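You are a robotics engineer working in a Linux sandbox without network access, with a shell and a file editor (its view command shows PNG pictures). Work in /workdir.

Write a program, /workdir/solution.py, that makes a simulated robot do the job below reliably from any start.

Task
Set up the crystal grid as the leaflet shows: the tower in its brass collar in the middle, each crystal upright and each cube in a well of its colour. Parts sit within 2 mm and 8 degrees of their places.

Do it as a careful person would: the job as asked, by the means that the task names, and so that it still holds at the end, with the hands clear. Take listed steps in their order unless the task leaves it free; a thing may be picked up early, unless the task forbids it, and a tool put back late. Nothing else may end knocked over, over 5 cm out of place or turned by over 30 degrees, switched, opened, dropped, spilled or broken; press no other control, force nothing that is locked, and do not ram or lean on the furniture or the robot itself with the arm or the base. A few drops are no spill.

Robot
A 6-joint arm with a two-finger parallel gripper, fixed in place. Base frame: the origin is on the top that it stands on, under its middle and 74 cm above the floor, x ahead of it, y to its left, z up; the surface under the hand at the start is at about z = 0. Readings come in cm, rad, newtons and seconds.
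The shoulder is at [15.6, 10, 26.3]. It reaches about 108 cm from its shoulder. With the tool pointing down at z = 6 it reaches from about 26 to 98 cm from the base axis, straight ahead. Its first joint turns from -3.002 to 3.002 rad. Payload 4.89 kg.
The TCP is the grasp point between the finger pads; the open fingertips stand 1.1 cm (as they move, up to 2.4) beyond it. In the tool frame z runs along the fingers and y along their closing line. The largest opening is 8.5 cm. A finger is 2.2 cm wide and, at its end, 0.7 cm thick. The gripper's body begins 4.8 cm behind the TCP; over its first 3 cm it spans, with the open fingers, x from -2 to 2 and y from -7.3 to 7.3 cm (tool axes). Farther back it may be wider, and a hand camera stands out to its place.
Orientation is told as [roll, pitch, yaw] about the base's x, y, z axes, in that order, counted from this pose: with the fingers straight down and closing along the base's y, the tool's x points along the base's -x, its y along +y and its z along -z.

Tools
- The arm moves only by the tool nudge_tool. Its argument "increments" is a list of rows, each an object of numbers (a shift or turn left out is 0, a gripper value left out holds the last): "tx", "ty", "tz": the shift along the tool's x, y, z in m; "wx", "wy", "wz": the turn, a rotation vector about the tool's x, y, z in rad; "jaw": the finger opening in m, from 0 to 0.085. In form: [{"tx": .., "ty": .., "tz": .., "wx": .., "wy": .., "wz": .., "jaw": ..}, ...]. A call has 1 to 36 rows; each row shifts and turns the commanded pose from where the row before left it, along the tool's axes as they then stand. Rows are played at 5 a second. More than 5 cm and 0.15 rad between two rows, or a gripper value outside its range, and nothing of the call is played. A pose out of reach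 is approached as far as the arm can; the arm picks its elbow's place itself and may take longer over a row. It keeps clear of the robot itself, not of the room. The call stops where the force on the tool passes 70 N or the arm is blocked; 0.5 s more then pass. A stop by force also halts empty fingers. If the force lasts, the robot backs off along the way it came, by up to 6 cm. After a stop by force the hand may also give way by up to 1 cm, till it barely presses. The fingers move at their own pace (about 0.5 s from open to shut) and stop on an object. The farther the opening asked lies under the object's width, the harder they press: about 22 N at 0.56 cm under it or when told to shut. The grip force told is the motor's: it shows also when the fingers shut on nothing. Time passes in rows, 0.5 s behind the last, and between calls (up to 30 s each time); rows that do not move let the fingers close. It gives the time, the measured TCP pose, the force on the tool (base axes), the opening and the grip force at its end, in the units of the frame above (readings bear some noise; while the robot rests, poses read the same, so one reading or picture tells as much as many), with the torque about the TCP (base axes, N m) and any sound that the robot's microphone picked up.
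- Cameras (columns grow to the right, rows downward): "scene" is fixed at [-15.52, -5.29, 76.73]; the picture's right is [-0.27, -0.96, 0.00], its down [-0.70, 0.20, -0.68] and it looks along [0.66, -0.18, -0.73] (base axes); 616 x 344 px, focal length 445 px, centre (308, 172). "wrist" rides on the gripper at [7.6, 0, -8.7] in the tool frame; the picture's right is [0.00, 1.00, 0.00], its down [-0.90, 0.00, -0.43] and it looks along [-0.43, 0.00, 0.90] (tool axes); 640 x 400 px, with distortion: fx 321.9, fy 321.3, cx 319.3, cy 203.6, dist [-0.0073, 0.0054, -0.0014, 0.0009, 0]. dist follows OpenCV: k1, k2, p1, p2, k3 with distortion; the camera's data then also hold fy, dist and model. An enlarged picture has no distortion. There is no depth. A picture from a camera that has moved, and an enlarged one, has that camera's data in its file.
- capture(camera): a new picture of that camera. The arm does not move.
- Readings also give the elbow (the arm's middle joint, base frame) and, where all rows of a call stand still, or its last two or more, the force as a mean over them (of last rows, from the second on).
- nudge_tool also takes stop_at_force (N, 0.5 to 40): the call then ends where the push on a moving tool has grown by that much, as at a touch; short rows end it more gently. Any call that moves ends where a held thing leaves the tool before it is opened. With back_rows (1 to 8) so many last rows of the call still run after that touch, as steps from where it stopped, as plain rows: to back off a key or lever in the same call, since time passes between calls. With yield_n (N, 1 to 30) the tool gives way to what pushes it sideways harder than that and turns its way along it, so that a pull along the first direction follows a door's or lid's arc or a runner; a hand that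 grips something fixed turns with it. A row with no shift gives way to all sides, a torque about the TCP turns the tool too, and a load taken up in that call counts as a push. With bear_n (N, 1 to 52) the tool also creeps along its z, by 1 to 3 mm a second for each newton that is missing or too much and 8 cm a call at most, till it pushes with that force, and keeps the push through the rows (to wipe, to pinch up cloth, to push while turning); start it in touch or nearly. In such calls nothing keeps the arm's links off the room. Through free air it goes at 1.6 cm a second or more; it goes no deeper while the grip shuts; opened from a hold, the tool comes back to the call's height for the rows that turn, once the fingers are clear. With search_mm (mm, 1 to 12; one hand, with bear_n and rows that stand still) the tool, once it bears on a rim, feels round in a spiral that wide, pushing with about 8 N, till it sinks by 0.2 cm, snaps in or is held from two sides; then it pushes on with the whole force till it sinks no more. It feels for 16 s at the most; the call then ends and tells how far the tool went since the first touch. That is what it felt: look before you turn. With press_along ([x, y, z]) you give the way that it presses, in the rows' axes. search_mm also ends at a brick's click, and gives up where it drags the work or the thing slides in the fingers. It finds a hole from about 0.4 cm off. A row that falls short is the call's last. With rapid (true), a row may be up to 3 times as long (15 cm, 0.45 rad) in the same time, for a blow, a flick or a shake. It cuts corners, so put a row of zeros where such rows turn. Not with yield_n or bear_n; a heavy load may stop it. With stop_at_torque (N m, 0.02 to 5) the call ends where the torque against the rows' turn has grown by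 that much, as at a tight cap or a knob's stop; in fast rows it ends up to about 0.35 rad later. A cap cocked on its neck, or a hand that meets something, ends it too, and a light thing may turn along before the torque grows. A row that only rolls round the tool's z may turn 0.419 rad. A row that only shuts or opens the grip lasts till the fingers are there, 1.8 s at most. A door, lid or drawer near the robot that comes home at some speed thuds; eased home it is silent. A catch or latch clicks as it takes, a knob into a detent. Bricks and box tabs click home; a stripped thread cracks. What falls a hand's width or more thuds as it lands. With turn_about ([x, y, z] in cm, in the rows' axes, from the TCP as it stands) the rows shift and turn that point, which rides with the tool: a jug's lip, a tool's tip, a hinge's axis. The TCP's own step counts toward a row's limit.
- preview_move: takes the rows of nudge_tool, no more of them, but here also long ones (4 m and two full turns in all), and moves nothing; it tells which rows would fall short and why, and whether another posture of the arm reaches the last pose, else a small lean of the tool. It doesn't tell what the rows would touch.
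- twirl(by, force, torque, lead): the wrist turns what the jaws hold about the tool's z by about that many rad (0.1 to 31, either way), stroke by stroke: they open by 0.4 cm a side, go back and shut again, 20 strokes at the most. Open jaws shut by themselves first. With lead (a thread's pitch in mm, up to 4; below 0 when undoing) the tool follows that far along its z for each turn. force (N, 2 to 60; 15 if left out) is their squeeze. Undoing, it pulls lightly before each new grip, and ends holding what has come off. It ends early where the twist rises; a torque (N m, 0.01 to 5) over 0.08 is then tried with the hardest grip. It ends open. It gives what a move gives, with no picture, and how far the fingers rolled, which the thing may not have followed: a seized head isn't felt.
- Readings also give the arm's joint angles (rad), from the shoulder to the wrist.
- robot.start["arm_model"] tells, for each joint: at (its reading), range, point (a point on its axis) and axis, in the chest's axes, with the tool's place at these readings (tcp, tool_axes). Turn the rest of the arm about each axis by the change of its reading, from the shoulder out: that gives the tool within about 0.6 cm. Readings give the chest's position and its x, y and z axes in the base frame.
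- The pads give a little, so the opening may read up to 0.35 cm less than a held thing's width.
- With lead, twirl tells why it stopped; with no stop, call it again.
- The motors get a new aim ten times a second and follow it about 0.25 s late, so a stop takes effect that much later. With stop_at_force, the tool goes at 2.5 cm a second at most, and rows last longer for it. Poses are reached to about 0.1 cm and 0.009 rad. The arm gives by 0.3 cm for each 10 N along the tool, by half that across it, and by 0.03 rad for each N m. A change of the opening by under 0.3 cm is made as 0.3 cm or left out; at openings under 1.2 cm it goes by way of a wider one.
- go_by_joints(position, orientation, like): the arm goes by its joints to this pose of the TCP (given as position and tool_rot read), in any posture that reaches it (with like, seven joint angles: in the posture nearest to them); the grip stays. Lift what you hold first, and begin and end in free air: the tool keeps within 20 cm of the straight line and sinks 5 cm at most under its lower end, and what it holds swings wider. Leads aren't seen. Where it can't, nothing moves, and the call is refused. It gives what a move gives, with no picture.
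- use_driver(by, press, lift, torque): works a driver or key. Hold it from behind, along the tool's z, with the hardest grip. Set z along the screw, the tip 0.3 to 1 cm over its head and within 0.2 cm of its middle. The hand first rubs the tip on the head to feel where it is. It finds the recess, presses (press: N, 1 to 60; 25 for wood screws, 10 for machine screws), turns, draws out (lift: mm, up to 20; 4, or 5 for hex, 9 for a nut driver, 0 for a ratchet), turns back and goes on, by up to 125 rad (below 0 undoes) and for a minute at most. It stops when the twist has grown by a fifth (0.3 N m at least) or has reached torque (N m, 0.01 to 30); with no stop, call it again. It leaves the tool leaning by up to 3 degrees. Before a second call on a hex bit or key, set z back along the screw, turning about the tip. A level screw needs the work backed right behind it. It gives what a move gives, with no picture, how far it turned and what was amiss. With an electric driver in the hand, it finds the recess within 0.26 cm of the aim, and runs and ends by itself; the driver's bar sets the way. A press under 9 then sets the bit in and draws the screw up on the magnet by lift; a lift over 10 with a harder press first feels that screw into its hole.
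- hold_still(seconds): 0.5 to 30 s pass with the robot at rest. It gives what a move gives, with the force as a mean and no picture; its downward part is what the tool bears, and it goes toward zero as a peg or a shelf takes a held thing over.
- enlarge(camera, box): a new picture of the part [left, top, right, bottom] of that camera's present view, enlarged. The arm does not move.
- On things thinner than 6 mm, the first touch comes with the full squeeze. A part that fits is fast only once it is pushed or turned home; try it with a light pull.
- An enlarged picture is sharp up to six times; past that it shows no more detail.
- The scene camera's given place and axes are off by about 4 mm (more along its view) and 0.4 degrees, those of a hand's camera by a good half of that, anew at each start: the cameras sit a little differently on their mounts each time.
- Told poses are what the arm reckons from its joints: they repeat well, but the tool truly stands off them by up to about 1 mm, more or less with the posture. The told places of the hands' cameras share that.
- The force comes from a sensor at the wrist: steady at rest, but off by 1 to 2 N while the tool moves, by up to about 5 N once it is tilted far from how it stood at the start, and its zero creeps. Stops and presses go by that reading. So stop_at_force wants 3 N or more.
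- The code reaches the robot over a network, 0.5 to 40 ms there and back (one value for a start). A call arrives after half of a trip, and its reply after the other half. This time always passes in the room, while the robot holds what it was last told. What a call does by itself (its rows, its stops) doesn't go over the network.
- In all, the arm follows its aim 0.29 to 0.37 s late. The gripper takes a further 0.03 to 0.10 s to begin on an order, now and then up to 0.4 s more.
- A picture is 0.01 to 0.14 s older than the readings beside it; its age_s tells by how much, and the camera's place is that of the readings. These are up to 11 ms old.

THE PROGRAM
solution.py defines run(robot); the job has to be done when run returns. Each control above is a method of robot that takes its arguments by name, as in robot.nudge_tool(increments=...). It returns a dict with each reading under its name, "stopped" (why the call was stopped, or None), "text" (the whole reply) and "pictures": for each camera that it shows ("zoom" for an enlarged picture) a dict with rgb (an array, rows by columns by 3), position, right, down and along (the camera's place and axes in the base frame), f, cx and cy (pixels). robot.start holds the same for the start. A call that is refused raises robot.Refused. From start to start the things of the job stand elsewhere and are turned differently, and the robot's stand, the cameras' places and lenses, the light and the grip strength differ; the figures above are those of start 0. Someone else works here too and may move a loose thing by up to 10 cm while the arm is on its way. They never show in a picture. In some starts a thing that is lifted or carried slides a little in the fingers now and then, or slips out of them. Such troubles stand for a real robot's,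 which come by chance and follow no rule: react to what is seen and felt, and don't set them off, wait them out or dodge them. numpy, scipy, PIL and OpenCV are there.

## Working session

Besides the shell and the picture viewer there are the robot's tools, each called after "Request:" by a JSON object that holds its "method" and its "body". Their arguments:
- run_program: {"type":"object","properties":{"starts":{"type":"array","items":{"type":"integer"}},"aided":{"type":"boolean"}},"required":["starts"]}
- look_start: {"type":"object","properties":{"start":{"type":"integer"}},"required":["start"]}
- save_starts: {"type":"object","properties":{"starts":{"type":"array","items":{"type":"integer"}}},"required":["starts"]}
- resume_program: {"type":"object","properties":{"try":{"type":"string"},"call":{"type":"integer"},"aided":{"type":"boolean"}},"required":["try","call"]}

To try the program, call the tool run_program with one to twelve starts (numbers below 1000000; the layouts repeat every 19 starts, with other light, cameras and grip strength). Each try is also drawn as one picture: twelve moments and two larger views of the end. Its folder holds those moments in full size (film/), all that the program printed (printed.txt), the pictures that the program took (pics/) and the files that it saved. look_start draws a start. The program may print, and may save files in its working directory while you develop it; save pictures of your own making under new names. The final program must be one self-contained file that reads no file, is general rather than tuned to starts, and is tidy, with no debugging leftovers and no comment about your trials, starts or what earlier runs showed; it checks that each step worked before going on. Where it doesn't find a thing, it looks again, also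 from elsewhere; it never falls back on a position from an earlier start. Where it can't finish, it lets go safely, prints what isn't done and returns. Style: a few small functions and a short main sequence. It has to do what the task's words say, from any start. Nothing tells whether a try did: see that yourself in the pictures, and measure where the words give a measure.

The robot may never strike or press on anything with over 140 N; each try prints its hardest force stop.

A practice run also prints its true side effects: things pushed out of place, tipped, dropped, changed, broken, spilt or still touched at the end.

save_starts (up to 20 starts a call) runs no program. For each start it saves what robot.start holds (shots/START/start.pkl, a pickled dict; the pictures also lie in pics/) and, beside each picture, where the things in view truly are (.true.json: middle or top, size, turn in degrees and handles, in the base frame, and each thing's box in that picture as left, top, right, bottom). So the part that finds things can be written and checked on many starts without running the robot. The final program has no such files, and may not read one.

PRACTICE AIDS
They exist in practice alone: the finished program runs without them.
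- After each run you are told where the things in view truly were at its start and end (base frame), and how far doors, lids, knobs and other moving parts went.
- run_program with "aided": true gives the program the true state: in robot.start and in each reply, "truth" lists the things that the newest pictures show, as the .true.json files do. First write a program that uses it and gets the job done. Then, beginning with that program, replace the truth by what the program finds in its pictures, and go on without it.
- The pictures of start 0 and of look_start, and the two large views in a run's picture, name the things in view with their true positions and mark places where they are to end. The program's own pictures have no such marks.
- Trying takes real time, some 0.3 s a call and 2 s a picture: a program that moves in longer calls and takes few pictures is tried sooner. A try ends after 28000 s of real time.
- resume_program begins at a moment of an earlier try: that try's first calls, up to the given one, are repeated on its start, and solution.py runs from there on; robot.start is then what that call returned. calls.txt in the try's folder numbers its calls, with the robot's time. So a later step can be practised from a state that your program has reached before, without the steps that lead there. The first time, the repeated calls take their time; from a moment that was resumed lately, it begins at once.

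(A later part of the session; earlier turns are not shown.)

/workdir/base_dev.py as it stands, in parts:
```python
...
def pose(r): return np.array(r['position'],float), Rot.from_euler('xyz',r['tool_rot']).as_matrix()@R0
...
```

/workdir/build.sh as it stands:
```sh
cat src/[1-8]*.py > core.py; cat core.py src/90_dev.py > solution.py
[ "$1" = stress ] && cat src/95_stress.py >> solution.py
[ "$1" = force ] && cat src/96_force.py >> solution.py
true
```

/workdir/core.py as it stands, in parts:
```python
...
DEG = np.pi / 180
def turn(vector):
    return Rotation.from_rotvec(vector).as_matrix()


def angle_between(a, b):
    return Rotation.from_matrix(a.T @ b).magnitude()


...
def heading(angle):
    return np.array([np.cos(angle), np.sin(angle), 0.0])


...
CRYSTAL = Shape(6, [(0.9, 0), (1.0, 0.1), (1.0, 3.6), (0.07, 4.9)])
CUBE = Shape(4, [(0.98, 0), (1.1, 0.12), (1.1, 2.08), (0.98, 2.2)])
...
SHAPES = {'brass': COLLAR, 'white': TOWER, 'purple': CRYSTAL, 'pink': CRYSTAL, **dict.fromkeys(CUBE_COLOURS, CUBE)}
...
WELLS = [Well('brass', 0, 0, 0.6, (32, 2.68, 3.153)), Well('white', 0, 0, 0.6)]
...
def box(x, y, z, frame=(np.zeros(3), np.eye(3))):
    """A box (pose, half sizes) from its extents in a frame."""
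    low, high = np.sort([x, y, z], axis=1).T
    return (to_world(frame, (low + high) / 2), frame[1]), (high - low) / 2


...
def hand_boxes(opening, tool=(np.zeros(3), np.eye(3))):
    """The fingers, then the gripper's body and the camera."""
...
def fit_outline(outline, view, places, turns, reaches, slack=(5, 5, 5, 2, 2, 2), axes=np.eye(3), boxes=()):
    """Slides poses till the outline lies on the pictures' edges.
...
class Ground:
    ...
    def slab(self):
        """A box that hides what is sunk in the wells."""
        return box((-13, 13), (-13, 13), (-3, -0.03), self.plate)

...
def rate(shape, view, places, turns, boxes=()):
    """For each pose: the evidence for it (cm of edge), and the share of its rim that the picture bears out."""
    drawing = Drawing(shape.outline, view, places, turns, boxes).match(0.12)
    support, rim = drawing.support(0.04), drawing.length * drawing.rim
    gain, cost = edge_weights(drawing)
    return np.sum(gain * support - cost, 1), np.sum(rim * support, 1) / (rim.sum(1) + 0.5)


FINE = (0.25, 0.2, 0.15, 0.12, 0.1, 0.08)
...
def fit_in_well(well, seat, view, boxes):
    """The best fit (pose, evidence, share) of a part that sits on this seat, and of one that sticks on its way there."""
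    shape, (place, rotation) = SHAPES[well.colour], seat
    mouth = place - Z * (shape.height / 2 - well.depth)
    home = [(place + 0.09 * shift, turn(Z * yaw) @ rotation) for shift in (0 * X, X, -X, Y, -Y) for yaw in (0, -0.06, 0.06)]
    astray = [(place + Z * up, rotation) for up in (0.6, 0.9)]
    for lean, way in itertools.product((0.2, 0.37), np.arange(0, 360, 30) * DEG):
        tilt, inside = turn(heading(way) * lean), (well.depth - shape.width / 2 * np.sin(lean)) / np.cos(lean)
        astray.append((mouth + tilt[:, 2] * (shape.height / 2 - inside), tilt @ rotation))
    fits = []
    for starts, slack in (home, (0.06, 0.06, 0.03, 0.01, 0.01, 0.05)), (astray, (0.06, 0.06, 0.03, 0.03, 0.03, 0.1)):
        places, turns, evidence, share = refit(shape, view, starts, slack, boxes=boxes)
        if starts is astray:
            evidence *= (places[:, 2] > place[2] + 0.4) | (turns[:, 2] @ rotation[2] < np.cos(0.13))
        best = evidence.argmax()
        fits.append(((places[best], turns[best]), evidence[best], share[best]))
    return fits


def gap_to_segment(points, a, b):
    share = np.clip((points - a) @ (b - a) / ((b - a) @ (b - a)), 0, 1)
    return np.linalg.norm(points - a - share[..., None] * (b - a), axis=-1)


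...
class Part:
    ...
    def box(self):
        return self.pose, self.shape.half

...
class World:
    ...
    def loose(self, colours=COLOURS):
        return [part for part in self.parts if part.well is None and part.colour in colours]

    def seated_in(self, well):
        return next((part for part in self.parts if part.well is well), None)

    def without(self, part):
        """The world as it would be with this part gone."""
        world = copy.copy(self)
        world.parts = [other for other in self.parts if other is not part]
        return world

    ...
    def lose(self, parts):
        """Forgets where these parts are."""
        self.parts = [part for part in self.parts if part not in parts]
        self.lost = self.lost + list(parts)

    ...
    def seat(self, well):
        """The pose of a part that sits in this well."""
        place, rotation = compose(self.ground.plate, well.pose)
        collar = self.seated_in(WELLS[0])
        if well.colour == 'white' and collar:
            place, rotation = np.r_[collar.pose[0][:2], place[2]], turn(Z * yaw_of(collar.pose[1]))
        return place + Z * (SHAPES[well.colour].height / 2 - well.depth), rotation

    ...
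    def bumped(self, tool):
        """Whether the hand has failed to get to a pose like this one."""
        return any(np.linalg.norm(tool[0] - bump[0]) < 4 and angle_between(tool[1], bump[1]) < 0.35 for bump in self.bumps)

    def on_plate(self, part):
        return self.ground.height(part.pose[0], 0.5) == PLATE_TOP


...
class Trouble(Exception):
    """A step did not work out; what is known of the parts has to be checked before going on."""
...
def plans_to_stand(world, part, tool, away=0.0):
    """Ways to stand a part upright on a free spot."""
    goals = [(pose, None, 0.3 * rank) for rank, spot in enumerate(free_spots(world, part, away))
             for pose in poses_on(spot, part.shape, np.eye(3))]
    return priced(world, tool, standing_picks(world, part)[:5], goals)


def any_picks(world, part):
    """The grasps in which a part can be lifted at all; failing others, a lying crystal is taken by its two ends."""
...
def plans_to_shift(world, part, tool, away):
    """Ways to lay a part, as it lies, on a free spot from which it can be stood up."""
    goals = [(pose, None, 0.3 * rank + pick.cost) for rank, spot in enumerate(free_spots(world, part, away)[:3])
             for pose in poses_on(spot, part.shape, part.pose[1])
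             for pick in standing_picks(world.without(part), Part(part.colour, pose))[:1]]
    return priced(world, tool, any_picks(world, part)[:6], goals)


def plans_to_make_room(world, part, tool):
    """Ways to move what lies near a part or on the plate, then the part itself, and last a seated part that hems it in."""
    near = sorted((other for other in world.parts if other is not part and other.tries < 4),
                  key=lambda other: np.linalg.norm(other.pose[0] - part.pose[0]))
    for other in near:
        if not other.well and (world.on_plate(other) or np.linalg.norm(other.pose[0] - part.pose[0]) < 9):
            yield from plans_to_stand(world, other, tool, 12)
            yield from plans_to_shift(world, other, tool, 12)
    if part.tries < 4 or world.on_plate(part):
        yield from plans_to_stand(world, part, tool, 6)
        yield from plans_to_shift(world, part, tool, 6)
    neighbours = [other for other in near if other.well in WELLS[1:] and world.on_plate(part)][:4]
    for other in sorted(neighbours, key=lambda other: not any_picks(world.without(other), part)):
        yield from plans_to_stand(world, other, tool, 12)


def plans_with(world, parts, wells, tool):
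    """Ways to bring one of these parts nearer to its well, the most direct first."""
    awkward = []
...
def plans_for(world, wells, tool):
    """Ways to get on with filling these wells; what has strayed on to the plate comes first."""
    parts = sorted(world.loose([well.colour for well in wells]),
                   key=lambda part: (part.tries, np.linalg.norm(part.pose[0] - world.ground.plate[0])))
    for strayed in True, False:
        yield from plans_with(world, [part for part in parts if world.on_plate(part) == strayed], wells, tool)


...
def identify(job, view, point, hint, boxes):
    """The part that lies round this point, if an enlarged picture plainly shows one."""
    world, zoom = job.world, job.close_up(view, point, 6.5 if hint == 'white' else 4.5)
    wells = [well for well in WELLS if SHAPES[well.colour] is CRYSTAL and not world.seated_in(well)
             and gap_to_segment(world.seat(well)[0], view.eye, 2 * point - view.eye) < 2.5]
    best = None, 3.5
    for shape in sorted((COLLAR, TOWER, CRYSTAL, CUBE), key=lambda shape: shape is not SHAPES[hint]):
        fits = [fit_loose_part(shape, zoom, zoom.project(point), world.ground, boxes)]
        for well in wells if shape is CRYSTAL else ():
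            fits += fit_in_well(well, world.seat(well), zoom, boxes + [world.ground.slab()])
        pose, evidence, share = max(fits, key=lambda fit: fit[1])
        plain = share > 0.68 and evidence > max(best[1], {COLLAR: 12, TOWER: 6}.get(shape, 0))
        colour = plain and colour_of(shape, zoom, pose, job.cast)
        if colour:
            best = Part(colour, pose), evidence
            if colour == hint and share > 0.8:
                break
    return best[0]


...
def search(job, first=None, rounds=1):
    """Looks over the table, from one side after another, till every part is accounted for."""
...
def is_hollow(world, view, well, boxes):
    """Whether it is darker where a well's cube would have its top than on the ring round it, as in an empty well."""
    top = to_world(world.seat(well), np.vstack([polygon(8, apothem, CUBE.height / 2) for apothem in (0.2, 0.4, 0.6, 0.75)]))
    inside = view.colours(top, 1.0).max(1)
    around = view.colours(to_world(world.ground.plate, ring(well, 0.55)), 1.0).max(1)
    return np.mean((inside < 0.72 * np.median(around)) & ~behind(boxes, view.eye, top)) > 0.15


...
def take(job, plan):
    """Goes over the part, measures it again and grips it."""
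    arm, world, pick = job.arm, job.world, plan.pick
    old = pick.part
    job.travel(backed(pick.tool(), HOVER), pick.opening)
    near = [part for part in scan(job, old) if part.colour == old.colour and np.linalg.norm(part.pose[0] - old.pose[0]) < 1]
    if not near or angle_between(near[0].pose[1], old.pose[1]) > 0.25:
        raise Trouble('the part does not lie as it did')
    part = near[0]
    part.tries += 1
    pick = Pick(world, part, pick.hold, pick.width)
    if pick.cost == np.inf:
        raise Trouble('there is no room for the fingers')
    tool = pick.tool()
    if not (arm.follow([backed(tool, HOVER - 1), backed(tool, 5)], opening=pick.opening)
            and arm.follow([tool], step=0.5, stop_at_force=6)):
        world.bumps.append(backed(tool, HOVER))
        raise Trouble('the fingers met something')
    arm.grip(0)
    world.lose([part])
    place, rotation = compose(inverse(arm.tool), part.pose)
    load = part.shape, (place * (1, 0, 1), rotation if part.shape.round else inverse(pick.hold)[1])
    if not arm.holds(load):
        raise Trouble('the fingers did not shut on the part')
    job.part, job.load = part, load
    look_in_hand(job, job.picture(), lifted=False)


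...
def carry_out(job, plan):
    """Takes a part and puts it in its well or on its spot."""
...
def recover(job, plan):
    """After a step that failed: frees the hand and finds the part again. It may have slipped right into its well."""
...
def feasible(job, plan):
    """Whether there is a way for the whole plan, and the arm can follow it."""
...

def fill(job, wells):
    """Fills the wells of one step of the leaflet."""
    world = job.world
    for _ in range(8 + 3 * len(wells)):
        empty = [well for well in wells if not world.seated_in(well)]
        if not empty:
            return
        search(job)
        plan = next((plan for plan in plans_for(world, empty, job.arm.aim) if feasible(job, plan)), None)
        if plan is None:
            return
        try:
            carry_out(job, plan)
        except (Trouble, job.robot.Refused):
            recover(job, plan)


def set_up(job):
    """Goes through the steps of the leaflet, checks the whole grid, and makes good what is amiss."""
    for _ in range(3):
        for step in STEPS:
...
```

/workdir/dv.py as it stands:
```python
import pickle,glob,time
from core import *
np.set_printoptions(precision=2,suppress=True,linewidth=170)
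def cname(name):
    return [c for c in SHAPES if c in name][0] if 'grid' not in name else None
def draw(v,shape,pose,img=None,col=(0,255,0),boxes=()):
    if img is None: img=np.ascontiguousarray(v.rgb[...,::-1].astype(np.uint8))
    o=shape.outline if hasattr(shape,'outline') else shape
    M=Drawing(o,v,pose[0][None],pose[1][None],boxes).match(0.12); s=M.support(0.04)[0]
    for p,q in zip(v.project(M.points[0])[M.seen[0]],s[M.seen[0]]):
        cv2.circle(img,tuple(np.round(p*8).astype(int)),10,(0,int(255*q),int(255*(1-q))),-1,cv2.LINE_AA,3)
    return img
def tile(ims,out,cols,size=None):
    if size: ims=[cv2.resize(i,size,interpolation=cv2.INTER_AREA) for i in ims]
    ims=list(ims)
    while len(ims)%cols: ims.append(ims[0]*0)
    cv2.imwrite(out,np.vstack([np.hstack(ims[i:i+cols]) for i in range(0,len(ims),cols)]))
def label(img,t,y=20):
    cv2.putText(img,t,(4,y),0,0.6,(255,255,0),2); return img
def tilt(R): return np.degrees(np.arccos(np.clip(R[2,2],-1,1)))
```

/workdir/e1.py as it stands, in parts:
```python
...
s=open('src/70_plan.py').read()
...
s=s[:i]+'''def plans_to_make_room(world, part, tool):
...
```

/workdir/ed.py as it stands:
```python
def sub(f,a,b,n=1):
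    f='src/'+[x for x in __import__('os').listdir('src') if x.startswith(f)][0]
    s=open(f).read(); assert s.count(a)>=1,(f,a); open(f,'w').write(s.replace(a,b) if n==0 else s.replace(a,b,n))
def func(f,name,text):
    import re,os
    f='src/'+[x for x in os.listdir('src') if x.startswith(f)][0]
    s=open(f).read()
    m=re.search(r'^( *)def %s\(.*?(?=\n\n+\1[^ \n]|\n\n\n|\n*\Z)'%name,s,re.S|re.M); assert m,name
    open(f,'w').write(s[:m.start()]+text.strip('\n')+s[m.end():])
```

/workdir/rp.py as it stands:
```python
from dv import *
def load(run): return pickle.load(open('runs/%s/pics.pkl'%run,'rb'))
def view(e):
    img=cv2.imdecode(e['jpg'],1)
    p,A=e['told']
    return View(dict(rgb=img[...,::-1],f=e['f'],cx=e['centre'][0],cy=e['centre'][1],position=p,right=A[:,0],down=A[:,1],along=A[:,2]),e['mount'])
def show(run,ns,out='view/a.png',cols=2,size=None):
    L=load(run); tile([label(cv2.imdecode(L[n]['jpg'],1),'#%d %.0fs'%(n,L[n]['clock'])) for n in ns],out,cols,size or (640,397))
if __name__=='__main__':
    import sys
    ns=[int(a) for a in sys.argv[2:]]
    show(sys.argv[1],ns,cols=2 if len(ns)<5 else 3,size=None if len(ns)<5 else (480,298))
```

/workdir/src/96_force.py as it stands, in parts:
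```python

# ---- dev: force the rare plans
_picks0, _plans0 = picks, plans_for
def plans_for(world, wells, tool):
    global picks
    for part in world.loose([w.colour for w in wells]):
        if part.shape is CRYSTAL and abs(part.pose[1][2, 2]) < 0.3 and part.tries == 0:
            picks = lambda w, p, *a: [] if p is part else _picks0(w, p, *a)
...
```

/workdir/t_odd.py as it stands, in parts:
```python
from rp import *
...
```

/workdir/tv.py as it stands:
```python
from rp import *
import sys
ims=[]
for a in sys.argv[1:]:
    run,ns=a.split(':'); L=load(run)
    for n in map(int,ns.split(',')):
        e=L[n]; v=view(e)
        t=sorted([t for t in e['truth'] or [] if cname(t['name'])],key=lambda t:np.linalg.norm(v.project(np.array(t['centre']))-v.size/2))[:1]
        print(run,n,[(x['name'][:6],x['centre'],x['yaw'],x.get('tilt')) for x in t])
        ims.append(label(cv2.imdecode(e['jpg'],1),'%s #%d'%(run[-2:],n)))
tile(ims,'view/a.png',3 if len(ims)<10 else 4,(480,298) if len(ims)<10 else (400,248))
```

```bash
cd /workdir && python tv.py 025_start91:62,64,66,77,79,124 025_start98:52,54,56,58,60,62; awk '$1>104 && $1<250' runs/025_start98/log.txt | grep -v "look_at\|scan" | cut -c1-190 | head -50
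```

```text
025_start91 62 [('pink c', [45.7, -28.0, 4.5], 58.0, 22)]
025_start91 64 [('pink c', [45.7, -28.0, 4.5], 58.0, 22)]
025_start91 66 [('pink c', [45.7, -28.0, 4.5], 58.0, 22)]
025_start91 77 [('pink c', [45.7, -28.0, 4.5], 58.0, 22)]
025_start91 79 [('pink c', [45.7, -28.0, 4.5], 58.0, 22)]
025_start91 124 [('pink c', [45.7, -28.0, 4.5], 58.0, 22)]
025_start98 52 [('white ', [43.5, -39.0, 6.3], 179.0, 0)]
025_start98 54 [('purple', [46.5, -33.8, 4.3], -120.0, 0)]
025_start98 56 [('pink c', [6.3, -35.6, 2.5], -4.0, 0)]
025_start98 58 [('pink c', [40.3, -44.7, 4.4], -1.0, 15)]
025_start98 60 [('brass ', [43.5, -39.0, 2.9], 59.0, 0)]
025_start98 62 [('blue s', [20.0, -29.2, 2.0], -145.0, 0)]
 105.0    plate #46 True [-0.03 -0.   -0.03] 0.000 sh 0.91
 105.0    seat #47 purple 1 [-0.    0.03  0.  ] [-0.04  0.03 -0.17] ev 9.0 sh 0.89 alt 3.2
 105.0 PLAN pink [ 18.33 -43.35   3.36] y7 t0 well [ 49.6 -39.    4.2] cost 0.3/0.0 pick [ 18.33 -43.35   4.5 ] y-23 t0 place [ 49.56 -39.03   5.38] y30 t0 open 3.6
 107.7    id #49 pink [ 18.3 -43.3   3.4] -> pink [ 18.33 -43.34   3.36] y7 t0 4.9:8/0.91
 112.4    follow True {'stop_at_force': 6} err [ 0.01  0.01 -0.06] F [ 0.3  0.1 -0.2] w 3.59
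 113.6    grip #50 True [-0.02 -0.01  0.  ] [-0.  -0.1 -0.2] ev 6.7 sh 0.74 w 2.0
 113.6   took pink w 2.0
 116.6 DROP pink [ 45.67 -39.56  17.53]
 119.0 TROUBLE the part is no longer in the fingers
 128.2    plate #51 True [ 0.    0.04 -0.02] 0.001 sh 0.89
 128.2    seat #52 pink -1 [-0.08 -0.    0.  ] [0.02 0.03 3.5 ] ev -0.3 sh 0.34 alt 0.2
 132.4    plate #53 True [ 0.03 -0.03  0.05] 0.000 sh 0.90
 132.4    seat #54 pink -1 [-0.09  0.01 -0.  ] [ 0.01 -0.02  3.51] ev -0.3 sh 0.28 alt 0.0
 137.9    id #57 pink [ 38.1 -41.1   4.2] -> pink [ 38.67 -41.99   3.78] y-51 t90 top[-0.9 -0.4 -0. ] 4.9:12/0.90
 137.9 PLAN pink [ 40.63 -44.22   4.27] y-119 t0 SPOT [ 25.6 -47.    3.4] cost 4.4/3.8 pick [ 40.8  -44.5    5.59] y121 t12 top[-0.1  0.2 -1. ] place [ 25.57 -47.3    4.66] y90 t12 top[ 0.  
 144.8    id #59 pink [ 40.6 -44.2   4.3] -> None None 4.9:1/0.42 1.6:0/0.35 8.4:1/0.42 2.2:4/0.61
 144.8 TROUBLE the part does not lie as it did
 152.1    id #61 pink [ 40.5 -45.    4.2] -> None None 4.9:2/0.64 1.6:1/0.36 8.4:2/0.50 2.2:3/0.56
 156.2    id #63 pink [ 41.8 -44.9   4.2] -> None None 4.9:2/0.57 1.6:3/0.46 8.4:4/0.51 2.2:2/0.49
 156.2    id #64 pink [ 39.3 -44.1   4.2] -> None None 4.9:3/0.65 1.6:3/0.46 8.4:2/0.46 2.2:3/0.47
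 163.0    id #66 pink [ 42.  -44.5   4.2] -> pink [ 40.57 -44.6    4.42] y-121 t13 top[-0.  -0.2  1. ] 4.9:2/0.49 1.6:3/0.47 8.4:3/0.52 2.2:2/0.48
 163.0 PLAN pink [ 40.57 -44.6    4.42] y-121 t13 top[-0.  -0.2  1. ] well [ 40.6 -33.8   4.3] cost 5.8/4.7 pick [ 40.57 -44.27   5.9 ] y-91 t11 place [ 40.59 -33.16   5.65] y-90 t24 top[-0.
 169.4    id #68 pink [ 40.6 -44.6   4.4] -> None None 4.9:2/0.53 1.6:5/0.50 8.4:3/0.47 2.2:2/0.52
 169.4 TROUBLE the part does not lie as it did
 174.4    id #70 pink [ 40.  -44.5   4.2] -> None None 4.9:2/0.52 1.6:1/0.41 8.4:2/0.43 2.2:3/0.50
 178.5    id #72 pink [ 41.9 -45.2   4.2] -> None None 4.9:3/0.59 1.6:1/0.40 8.4:2/0.59 2.2:1/0.44
 178.5    id #73 white [ 13.3 -25.1   1.5] -> None None 8.4:-3/0.18 1.6:-6/0.28 4.9:-0/0.47 2.2:-1/0.27
 188.9    id #76 pink [ 41.  -45.    4.2] -> pink [ 41.13 -44.16   4.96] y-1 t16 top[-0.1 -0.3  1. ] 4.9:4/0.81
 188.9 PLAN pink [ 41.13 -44.16   4.96] y-121 t16 top[-0.1 -0.3  1. ] well [ 49.6 -39.    4.3] cost 4.5/2.5 pick [ 41.79 -44.96   6.21] y161 t40 top[-0.4  0.5 -0.8] place [ 50.37 -39.48   5.
 195.2    id #78 pink [ 41.1 -44.2   5. ] -> pink [ 39.87 -41.4    3.77] y-149 t90 top[ 0.9  0.4 -0. ] 4.9:6/0.71 1.6:1/0.38 8.4:1/0.48 2.2:2/0.76
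 195.2 TROUBLE the part does not lie as it did
 200.2    id #80 pink [ 40.4 -43.9   4.2] -> None None 4.9:2/0.51 1.6:2/0.40 8.4:2/0.46 2.2:3/0.63
 200.2    id #81 pink [ 41.2 -45.9   4.2] -> None None 4.9:2/0.48 1.6:2/0.39 8.4:4/0.54 2.2:3/0.62
 209.0    id #84 pink [ 41.  -45.3   4.2] -> None None 4.9:3/0.70 1.6:1/0.37 8.4:4/0.58 2.2:2/0.47
 209.0    id #85 pink [ 42.1 -47.2   4.2] -> None None 4.9:3/0.71 1.6:2/0.41 8.4:5/0.61 2.2:1/0.47
 214.3    id #87 pink [ 40.7 -45.9   4.2] -> None None 4.9:5/0.66 1.6:1/0.37 8.4:3/0.51 2.2:1/0.37
 214.3    id #88 pink [ 40.2 -43.6   4.2] -> pink [ 39.87 -41.51   3.72] y-144 t90 top[ 0.9  0.4 -0. ] 4.9:8/0.72 1.6:1/0.33 8.4:3/0.50 2.2:1/0.39
 223.4    id #91 pink [ 41.2 -44.4   4.2] -> None None 4.9:3/0.55 1.6:3/0.40 8.4:2/0.46 2.2:2/0.36
 223.4    id #92 pink [ 39.  -45.1   4.2] -> None None 4.9:2/0.52 1.6:2/0.46 8.4:3/0.51 2.2:3/0.56
 236.1    id #96 white [ -8.5 -19.9   1.5] -> None None 8.4:-1/0.30 1.6:-4/0.18 4.9:-2/0.15 2.2:-2/0.16
 241.3    id #98 pink [ 39.5 -45.9   4.2] -> pink [ 40.54 -44.61   4.77] y-1 t14 top[-0.1 -0.2  1. ] 4.9:6/0.87
 241.3 PLAN pink [ 40.54 -44.61   4.77] y-121 t14 top[-0.1 -0.2  1. ] well [ 49.6 -39.    4.3] cost 5.2/3.1 pick [ 41.23 -45.36   6.03] y159 t40 top[-0.4  0.5 -0.8] place [ 50.37 -39.48   5.
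 247.9    id #100 pink [ 40.5 -44.6   4.8] -> None None 4.9:3/0.54 1.6:1/0.40 8.4:1/0.45 2.2:3/0.51
 247.9 TROUBLE the part does not lie as it did
```

View /workdir/view/a.png

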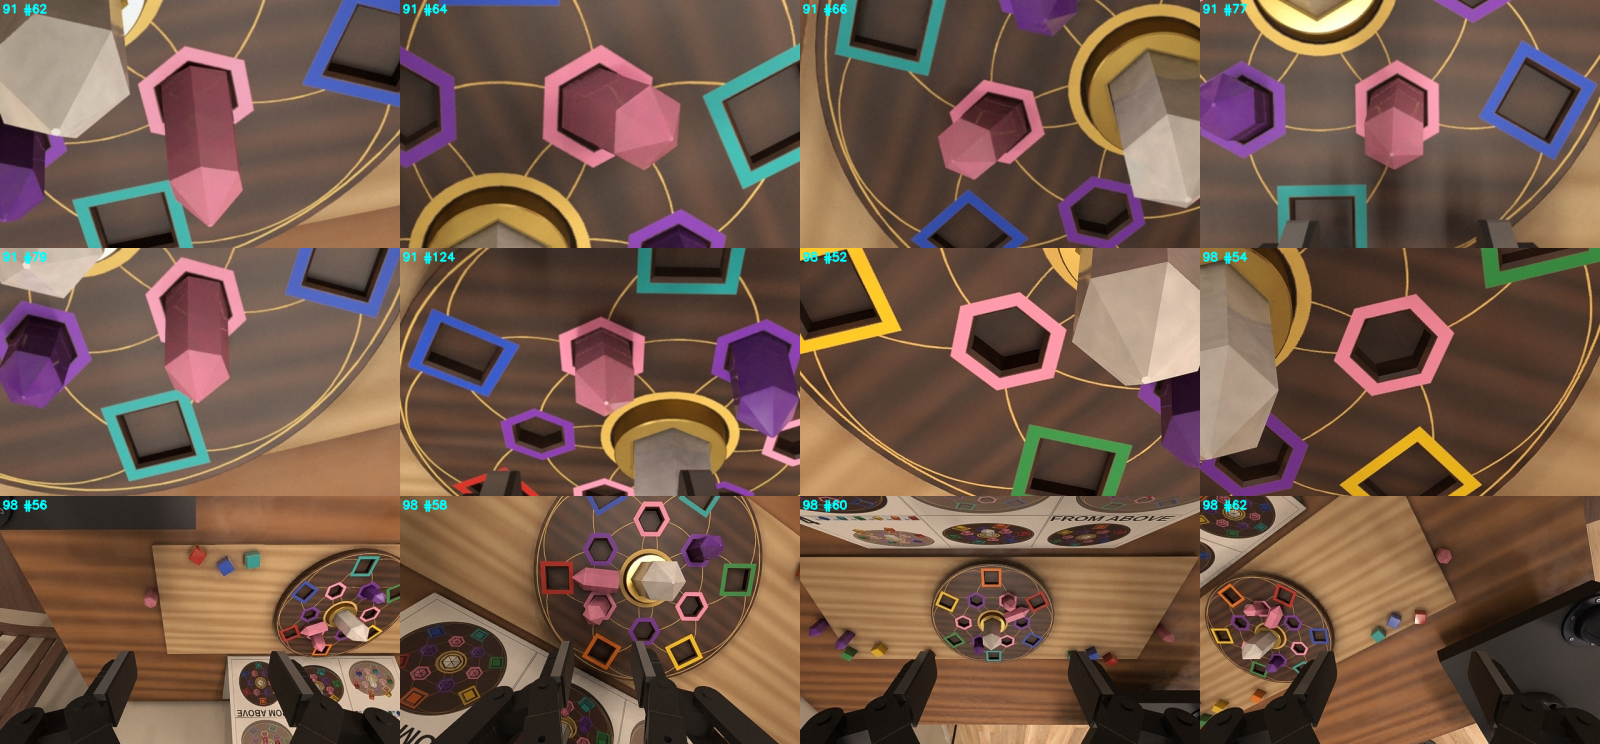

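```bash
cd /workdir && python t_odd.py 023 025 | awk '{print}' | grep -v ", 0) \|, 90) " ; cat > t_odd2.py <<'EOF'
from rp import *
import core,collections,sys
D=[d for d in pickle.load(open('odd.pkl','rb')) if 5<d[2]['tilt']<45 and 'crystal' in d[2]['name']]
groups=collections.defaultdict(list)
for d in D: groups[d[0],tuple(np.round(d[2]['centre']).tolist()),round(d[2]['tilt']/4)].append(d)
def variant(leans,step,slack,reaches):
    def f(well,seat,view,boxes):
        shape,(place,rotation)=SHAPES[well.colour],seat
        mouth=place-Z*(shape.height/2-well.depth); astray=[]
        for lean,way in itertools.product(leans,np.arange(0,360,step)*DEG):
            t,inside=turn(heading(way)*lean),(well.depth-shape.width/2*np.sin(lean))/np.cos(lean)
            astray.append((mouth+t[:,2]*(shape.height/2-inside),t@rotation))
        places,turns=fit_outline(shape.outline,view,*map(np.array,zip(*astray)),reaches,slack,boxes=boxes)
        ev,sh=rate(shape,view,places,turns,boxes); b=ev.argmax(); return (places[b],turns[b]),ev[b],sh[b]
    return f
V=[variant((0.2,0.37),30,(0.06,0.06,0.03,0.03,0.03,0.1),FINE),variant((0.2,0.29,0.38),15,(0.06,0.06,0.03,0.03,0.03,0.1),FINE),
   variant((0.2,0.29,0.38),15,(0.12,0.12,0.05,0.05,0.05,0.1),FINE),variant((0.22,0.36),15,(0.12,0.12,0.05,0.06,0.06,0.1),FINE),variant((0.22,0.36),20,(0.15,0.15,0.05,0.08,0.08,0.1),(0.3,)+FINE)]
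last=None
for k,g in groups.items():
    out=[]
    for run,n,t in g[::max(1,len(g)//14)]:
        if run!=last: L=load(run); last=run
        e=L[n]; v=view(e); W=World(e['plate']); c=cname(t['name']); p=np.array(t['centre'])
        seated=[Part(c_,pose) for c_,pose,w in e['parts'] if w is not None and np.linalg.norm(pose[0]-p)>1.5]
        boxes=hand_boxes(e['width'],e['tool'])[:-3]+[s.box() for s in seated]+[W.ground.slab()]
        well=min(WELLS[2:],key=lambda w:np.linalg.norm(W.seat(w)[0]-p))
        fs=[f(well,W.seat(well),v,boxes) for f in V]
        out.append([(f[1]>3.5 and f[2]>0.68,np.linalg.norm(f[0][0]-p),f[1]) for f in fs])
    out=np.array(out); print(k,len(out),' | '.join('%.2f err %.2f ev %.1f'%(*out[:,i].mean(0),) for i in range(len(V))),flush=True)
EOF
python t_odd2.py
```

```text
('023_start57', 'purple crystal point', (42.2, -33.3, 4.5), 21) 16
('023_start72', 'purple crystal point', (51.1, -28.8, 4.4), 11) 6
('023_start72', 'pink crystal point', (44.9, -28.8, 4.4), 11) 10
('023_start72', 'purple crystal point', (42.1, -33.7, 4.4), 13) 37
('023_start72', 'purple crystal point', (42.1, -33.7, 4.4), 12) 1
('023_start72', 'purple crystal point', (42.1, -33.7, 4.4), 11) 34
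('023_start75', 'pink crystal point', (38.2, 24.3, 4.4), 11) 9
('025_start80', 'purple crystal point', (54.5, 5.9, 4.4), 12) 4
('025_start80', 'purple crystal point', (56.3, 16.2, 4.5), 14) 15
('025_start91', 'pink crystal point', (45.7, -28.0, 4.5), 22) 164
('025_start91', 'pink crystal point', (45.7, -28.1, 4.5), 20) 89
('025_start91', 'orange stone cube', (48.5, -44.0, 3.3), 18) 2
('025_start98', 'pink crystal point', (40.3, -44.7, 4.4), 15) 45
('025_start98', 'purple crystal point', (37.3, -38.7, 4.4), 11) 4
('023_start57', (42.0, -33.0, 4.0), 5) 16 0.88 err 0.16 ev 6.0 | 0.94 err 0.14 ev 6.0 | 1.00 err 0.13 ev 6.8 | 1.00 err 0.13 ev 6.8 | 1.00 err 0.14 ev 6.9
('023_start72', (51.0, -29.0, 4.0), 3) 6 1.00 err 0.08 ev 7.5 | 1.00 err 0.08 ev 7.5 | 1.00 err 0.08 ev 7.6 | 1.00 err 0.08 ev 7.6 | 1.00 err 0.08 ev 7.6
('023_start72', (45.0, -29.0, 4.0), 3) 10 1.00 err 0.10 ev 7.4 | 1.00 err 0.10 ev 7.4 | 1.00 err 0.11 ev 7.4 | 1.00 err 0.10 ev 7.5 | 1.00 err 0.10 ev 7.5
('023_start72', (42.0, -34.0, 4.0), 3) 15 0.93 err 0.10 ev 6.5 | 0.93 err 0.10 ev 6.5 | 1.00 err 0.09 ev 6.9 | 1.00 err 0.09 ev 6.9 | 1.00 err 0.09 ev 6.9
('023_start75', (38.0, 24.0, 4.0), 3) 9 0.89 err 0.06 ev 6.3 | 1.00 err 0.06 ev 6.7 | 1.00 err 0.06 ev 7.0 | 1.00 err 0.06 ev 6.9 | 1.00 err 0.06 ev 7.0
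('025_start80', (54.0, 6.0, 4.0), 3) 4 1.00 err 0.05 ev 6.9 | 1.00 err 0.05 ev 7.6 | 1.00 err 0.05 ev 7.9 | 1.00 err 0.05 ev 7.8 | 1.00 err 0.05 ev 7.9
('025_start80', (56.0, 16.0, 4.0), 4) 15 0.13 err 0.36 ev 3.1 | 1.00 err 0.11 ev 6.8 | 1.00 err 0.12 ev 7.2 | 1.00 err 0.14 ev 7.0 | 1.00 err 0.15 ev 7.2
('025_start91', (46.0, -28.0, 4.0), 6) 15 0.00 err 0.55 ev 1.6 | 0.67 err 0.10 ev 5.3 | 0.93 err 0.14 ev 7.1 | 0.73 err 0.30 ev 5.6 | 0.80 err 0.13 ev 6.2
('025_start91', (46.0, -28.0, 4.0), 5) 15 0.07 err 0.48 ev 2.2 | 0.93 err 0.09 ev 6.6 | 1.00 err 0.10 ev 7.3 | 1.00 err 0.10 ev 7.1 | 1.00 err 0.11 ev 7.3
('025_start98', (40.0, -45.0, 4.0), 4) 15 0.13 err 0.24 ev 2.7 | 1.00 err 0.13 ev 7.6 | 1.00 err 0.12 ev 7.9 | 1.00 err 0.13 ev 7.8 | 1.00 err 0.13 ev 7.9
('025_start98', (37.0, -39.0, 4.0), 3) 4 1.00 err 0.09 ev 6.8 | 1.00 err 0.09 ev 6.8 | 1.00 err 0.09 ev 7.0 | 1.00 err 0.09 ev 7.0 | 1.00 err 0.09 ev 7.1
```

```bash
cd /workdir && awk '$1>1680 && $1<2045' runs/025_start91/log.txt | grep -v "look_at\|hand #\|follow\|grip\|took\|plate #\|None None\|truth" | cut -c1-170 | head -70
```

```text
1684.9   scan #697 missing {'pink'}
1691.1   scan #699 missing {'pink'}
1694.0    id #701 pink [ 46.2 -27.8   4.2] -> pink [ 45.2  -29.13   3.99] y-155 t90 top[-0.6 -0.8  0. ] 4.9:4/0.69 1.6:2/0.45 8.4:3/0.47 2.2:2/0.44
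1694.0   scan #700 missing 
1694.0 PLAN blue [ 39.98 -29.02   3.14] y60 t0 SPOT [ 36.4 -16.    1.1] cost 0.4/0.0 pick [ 39.98 -29.02   5.42] y-30 t0 place [ 36.43 -15.95   3.38] y-30 t0 open 3.80000
1702.9    id #703 blue [ 40.  -29.    3.1] -> blue [ 40.21 -29.02   3.68] y60 t0 2.2:8/0.76 1.6:2/0.40 8.4:2/0.46 4.9:4/0.67
1702.9   scan #702 missing 
1711.6    STOP stopped in row 5: the held thing left the tool; the commande [ 38.13 -21.73  11.91] F [ 0.3 -0.3 -1.8] w 0.0
1711.6 TROUBLE the part is no longer in the fingers
1716.7    id #706 blue [ 36.1 -24.8   2.4] -> blue [ 36.23 -24.89   2.  ] y54 t90 top[ 0.8 -0.6 -0. ] 2.2:10/0.87
1716.7   scan #705 missing 
1716.7 PLAN teal [ 48.52 -24.06   3.13] y90 t0 SPOT [ 48.4 -11.9   1.1] cost 0.5/0.0 pick [ 48.52 -24.06   5.41] y90 t0 place [ 48.41 -11.89   3.38] y90 t0 open 3.8000000
1723.7    id #708 teal [ 48.5 -24.1   3.1] -> teal [ 48.58 -23.98   3.25] y90 t0 2.2:9/0.90
1723.7   scan #707 missing 
1736.1    STOP stopped in row 11: the force on the tool changed by as much  [ 48.42 -11.93   3.46] F [ 0.4  0.3 -0.3] w 2.2
1739.8    id #712 teal [ 48.4 -11.9   1.1] -> teal [ 48.46 -12.     1.11] y90 t0 2.2:8/0.93
1739.8   scan #711 missing 
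1739.8 PLAN purple [ 51.51 -28.69   4.29] y61 t0 SPOT [ 62.4 -15.8   2.4] cost 0.2/0.0 pick [ 51.51 -28.7    5.42] y31 t0 place [ 62.43 -15.81   3.59] y60 t0 open 3.6
1746.2    id #714 purple [ 51.5 -28.7   4.3] -> purple [ 51.51 -28.71   4.28] y62 t0 4.9:8/0.80
1746.2   scan #713 missing 
1759.1    STOP stopped in row 11: the force on the tool changed by as much  [ 62.4  -15.89   3.65] F [ 0.6  0.  -0.5] w 1.99
1762.8    id #718 purple [ 62.5 -15.9   2.5] -> purple [ 62.46 -15.89   2.47] y29 t0 4.9:9/0.92
1762.8   scan #717 missing 
1762.8 PLAN red [ 40.   -38.93   3.14] y121 t0 SPOT [ 26.6 -42.    2. ] cost 0.1/0.0 pick [ 40.   -38.93   5.42] y31 t0 place [ 26.57 -42.01   4.28] y-0 t0 open 3.8000000
1768.1    id #720 red [ 40.  -38.9   3.1] -> red [ 40.13 -38.71   3.71] y31 t0 2.2:7/0.69 1.6:2/0.47 8.4:3/0.47 4.9:3/0.65
1768.1   scan #719 missing 
1781.4    STOP stopped in row 9: the force on the tool changed by as much a [ 26.67 -42.02   4.89] F [ 0.6 -0.1 -0.4] w 2.2
1785.1    id #724 red [ 26.6 -42.    2.2] -> red [ 26.41 -42.04   2.02] y0 t0 2.2:9/0.92
1785.1   scan #723 missing 
1785.1 PLAN green [ 57.13 -28.91   3.14] y30 t0 SPOT [ 70.5 -35.8   2. ] cost 0.1/0.0 pick [ 57.13 -28.91   5.41] y30 t0 place [ 70.54 -35.77   4.28] y30 t0 open 3.800000
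1790.5    id #726 green [ 57.1 -28.9   3.1] -> green [ 57.31 -28.81   3.72] y30 t0 2.2:6/0.70 1.6:4/0.45 8.4:4/0.56 4.9:5/0.60
1790.5   scan #725 missing 
1800.1    STOP stopped in row 8: the held thing left the tool; the commande [ 70.24 -35.95   8.2 ] F [ 0.5  0.  -1.5] w 0.0
1800.1 TROUBLE the part is no longer in the fingers
1805.8    id #729 green [ 68.4 -37.1   2.4] -> green [ 68.53 -37.15   2.  ] y-36 t90 top[0.9 0.5 0. ] 2.2:8/0.90
1805.8   scan #728 missing 
1805.8 PLAN orange [ 48.64 -43.84   3.12] y90 t0 SPOT [ 66.5 -25.8   2. ] cost 0.2/0.0 pick [ 48.65 -43.83   5.4 ] y0 t0 place [ 66.49 -25.79   4.28] y30 t0 open 3.800000
1812.5    id #732 orange [ 48.6 -43.8   3.1] -> orange [ 48.77 -43.79   3.57] y89 t0 2.2:6/0.75 1.6:3/0.41 8.4:5/0.63 4.9:4/0.71
1812.5   scan #731 missing 
1822.8 DROP orange [ 51.71 -40.79  11.87]
1825.2 TROUBLE the part is no longer in the fingers
1834.8    id #736 orange [ 48.3 -43.7   4.2] -> orange [ 48.53 -43.94   3.81] y-1 t17 top[-0.  -0.3  1. ] 2.2:6/0.86
1834.8   scan #735 missing 
1834.8 PLAN orange [ 48.53 -43.94   3.81] y90 t17 top[-0.  -0.3  1. ] SPOT [ 66.5 -25.8   2. ] cost 1.3/0.2 pick [ 48.47 -44.14   5.58] y89 t5 place [ 66.32 -25.51   3.75
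1841.0    id #738 orange [ 48.5 -43.9   3.8] -> orange [ 48.6  -43.73   3.97] y-1 t19 top[-0.  -0.3  0.9] 2.2:6/0.86
1841.0   scan #737 missing 
1853.7    STOP stopped in row 8: the force on the tool changed by as much a [ 66.4  -25.65   4.36] F [ 1.  -0.7  0. ] w 2.2
1857.4    id #742 orange [ 66.5 -25.8   2.5] -> orange [ 66.83 -26.32   1.99] y29 t0 2.2:9/0.93
1857.4   scan #741 missing 
1857.4 PLAN yellow [ 57.19 -38.81   3.14] y61 t0 SPOT [76.4 -9.7  1.1] cost 0.2/0.0 pick [ 57.19 -38.81   5.41] y61 t0 place [76.4  -9.74  3.38] y90 t0 open 3.80000000000
1862.8    id #744 yellow [ 57.2 -38.8   3.1] -> yellow [ 57.22 -38.82   3.33] y61 t0 2.2:8/0.91
1862.8   scan #743 missing 
1877.7    STOP stopped in row 11: the force on the tool changed by as much  [76.37 -9.67  3.65] F [ 1.2 -0.1 -1. ] w 2.2
1881.4    id #749 yellow [76.4 -9.7  1.2] -> yellow [76.44 -9.83  1.13] y0 t0 2.2:9/0.94
1881.4   scan #748 missing 
1881.4 PLAN pink [ 20.03 -27.95   3.36] y36 t0 well [ 45.5 -39.1   4.3] cost 0.1/0.0 pick [ 20.03 -27.95   4.5 ] y6 t0 place [ 45.55 -39.1    5.42] y30 t0 open 3.6
1888.7    id #751 pink [ 20.  -27.9   3.4] -> pink [ 20.08 -27.91   3.37] y36 t0 4.9:7/0.89
1888.7   scan #750 missing 
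1904.5   insert True
1908.2    seat #756 pink 1 [ 0.07 -0.01 -0.  ] [-0.08 -0.   -0.7 ] ev 6.4 sh 0.88 alt 2.9
1908.2 PLAN pink [ 45.54 -39.15   4.29] y-120 t0 SPOT [ 24.5 -30.    3.4] cost 0.0/0.0 pick [ 45.54 -39.15   5.43] y30 t0 place [ 24.51 -30.02   4.49] y0 t0 open 3.6
1912.0    id #758 pink [ 45.5 -39.1   4.3] -> pink [ 45.59 -39.13   4.39] y60 t0 4.9:8/0.87
1912.0   scan #757 missing 
1923.2 DROP pink [ 24.51 -30.02   5.49]
1937.3    STOP stopped in row 15: the force on the tool changed by as much  [ 24.58 -30.06   8.15] F [ 0.8  0.2 -0.9] w 0.0
1937.3 TROUBLE the part is no longer in the fingers
1944.3    id #763 pink [ 24.5 -30.3   2.4] -> pink [ 24.49 -29.97   3.36] y29 t0 4.9:9/0.85
1944.3   scan #762 missing 
1944.3 PLAN purple [ 78.21 -23.73   3.35] y4 t0 well [ 51.6 -39.1   4.3] cost 0.2/0.0 pick [ 78.21 -23.73   4.49] y154 t0 place [ 51.58 -39.05   5.43] y150 t0 open 3.6
1951.9    id #765 purple [ 78.2 -23.7   3.4] -> purple [ 78.24 -23.72   3.37] y4 t0 4.9:9/0.92
```

```bash
cd /workdir && cat > e1.py <<'EOF'
from ed import *
sub('40','itertools.product((0.2, 0.37), np.arange(0, 360, 30) * DEG)','itertools.product((0.2, 0.29, 0.38), np.arange(0, 360, 15) * DEG)')
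sub('40','(astray, (0.06, 0.06, 0.03, 0.03, 0.03, 0.1))','(astray, (0.12, 0.12, 0.05, 0.05, 0.05, 0.1))')
sub('80','''    wells = [well for well in WELLS if SHAPES[well.colour] is CRYSTAL and not world.seated_in(well)
             and gap_to_segment(world.seat(well)[0], view.eye, 2 * point - view.eye) < 2.5]
''','''    wells = [well for well in WELLS[2:] if not world.seated_in(well)
             and gap_to_segment(world.seat(well)[0], view.eye, 2 * point - view.eye) < 2.5]
''')
sub('80','''        for well in wells if shape is CRYSTAL else ():
            fits += fit_in_well(well, world.seat(well), zoom, boxes + [world.ground.slab()])
''','''        for well in wells:
            if SHAPES[well.colour] is shape and not (shape is CUBE and is_hollow(world, zoom, well, boxes)):
                fits += fit_in_well(well, world.seat(well), zoom, boxes + [world.ground.slab()])
''')
sub('80','''    if not near or angle_between(near[0].pose[1], old.pose[1]) > 0.25:
        raise Trouble('the part does not lie as it did')
''','''    if not near:
        world.bumps.append(arm.aim)
    if not near or angle_between(near[0].pose[1], old.pose[1]) > 0.25:
        raise Trouble('the part does not lie as it did')
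''')
func('80','fill','''
def fill(job, wells):
    """Fills the wells of one step of the leaflet. At an impasse it looks afresh; only then may it lift a seated part."""
    world, impasses = job.world, 0
    for _ in range(12 + 3 * len(wells)):
        empty = [well for well in wells if not world.seated_in(well)]
        if not empty or impasses > 3:
            return
        search(job)
        plans = (plan for plan in plans_for(world, empty, job.arm.aim) if impasses > 1 or not plan.pick.part.well)
        plan = next((plan for plan in plans if feasible(job, plan)), None)
        if plan is None:
            world.lose(world.loose([well.colour for well in empty]))
            world.bumps, impasses = [], impasses + 1
            continue
        try:
            carry_out(job, plan)
        except (Trouble, job.robot.Refused):
            recover(job, plan)
''')
func('70','plans_to_make_room','''
def plans_to_make_room(world, part, tool):
    """Ways to move what lies near a part or on the plate, then the part itself, and last a seated part that hems it in."""
    def distance(other):
        return np.linalg.norm((other.pose[0] - part.pose[0])[:2])

    others = sorted((other for other in world.parts if other is not part and other.tries < 4), key=distance)
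    for other in others:
        if not other.well and (world.on_plate(other) or distance(other) < 9):
            yield from plans_to_stand(world, other, tool, 12)
            yield from plans_to_shift(world, other, tool, 12)
    if part.tries < 4 or world.on_plate(part):
        yield from plans_to_stand(world, part, tool, 6)
        yield from plans_to_shift(world, part, tool, 6)
    neighbours = [other for other in others if other.well in WELLS[1:] and distance(other) < 7]
    for other in sorted(neighbours, key=lambda other: not any_picks(world.without(other), part)):
        yield from plans_to_stand(world, other, tool, 12)
''')
sub('50','"""Whether the hand has failed to get to a pose like this one."""','"""Whether the hand has failed at a pose like this one."""')
EOF
python e1.py && sh build.sh && (time python t_cs.py 022 > /tmp/a.txt & python t_cs.py 023 025 > /tmp/b.txt & sleep 560; cat /tmp/a.txt /tmp/b.txt)
```

```text
022_start29 62 pink truth True old 0 new -1
022_start44 72 purple truth True old 0 new -1
022_start51 41 pink truth True old -1 new -1
[((True, -1, -1), 1), ((True, 0, -1), 2), ((True, 0, 0), 2), ((True, 0, 1), 1), ((True, 1, 0), 9), ((True, 1, 1), 477)]
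023_start61 133 red truth True old 1 new -1
023_start72 487 green truth True old 0 new -1
025_start88 183 blue truth True old 1 new -1
[((False, -1, -1), 80), ((False, 1, 0), 1), ((True, -1, 1), 1), ((True, 0, -1), 1), ((True, 0, 0), 3), ((True, 0, 1), 1), ((True, 1, -1), 2), ((True, 1, 0), 25), ((True, 1, 1), 887)]
real	3m56.029s
user	3m51.933s
sys	0m2.496s
```

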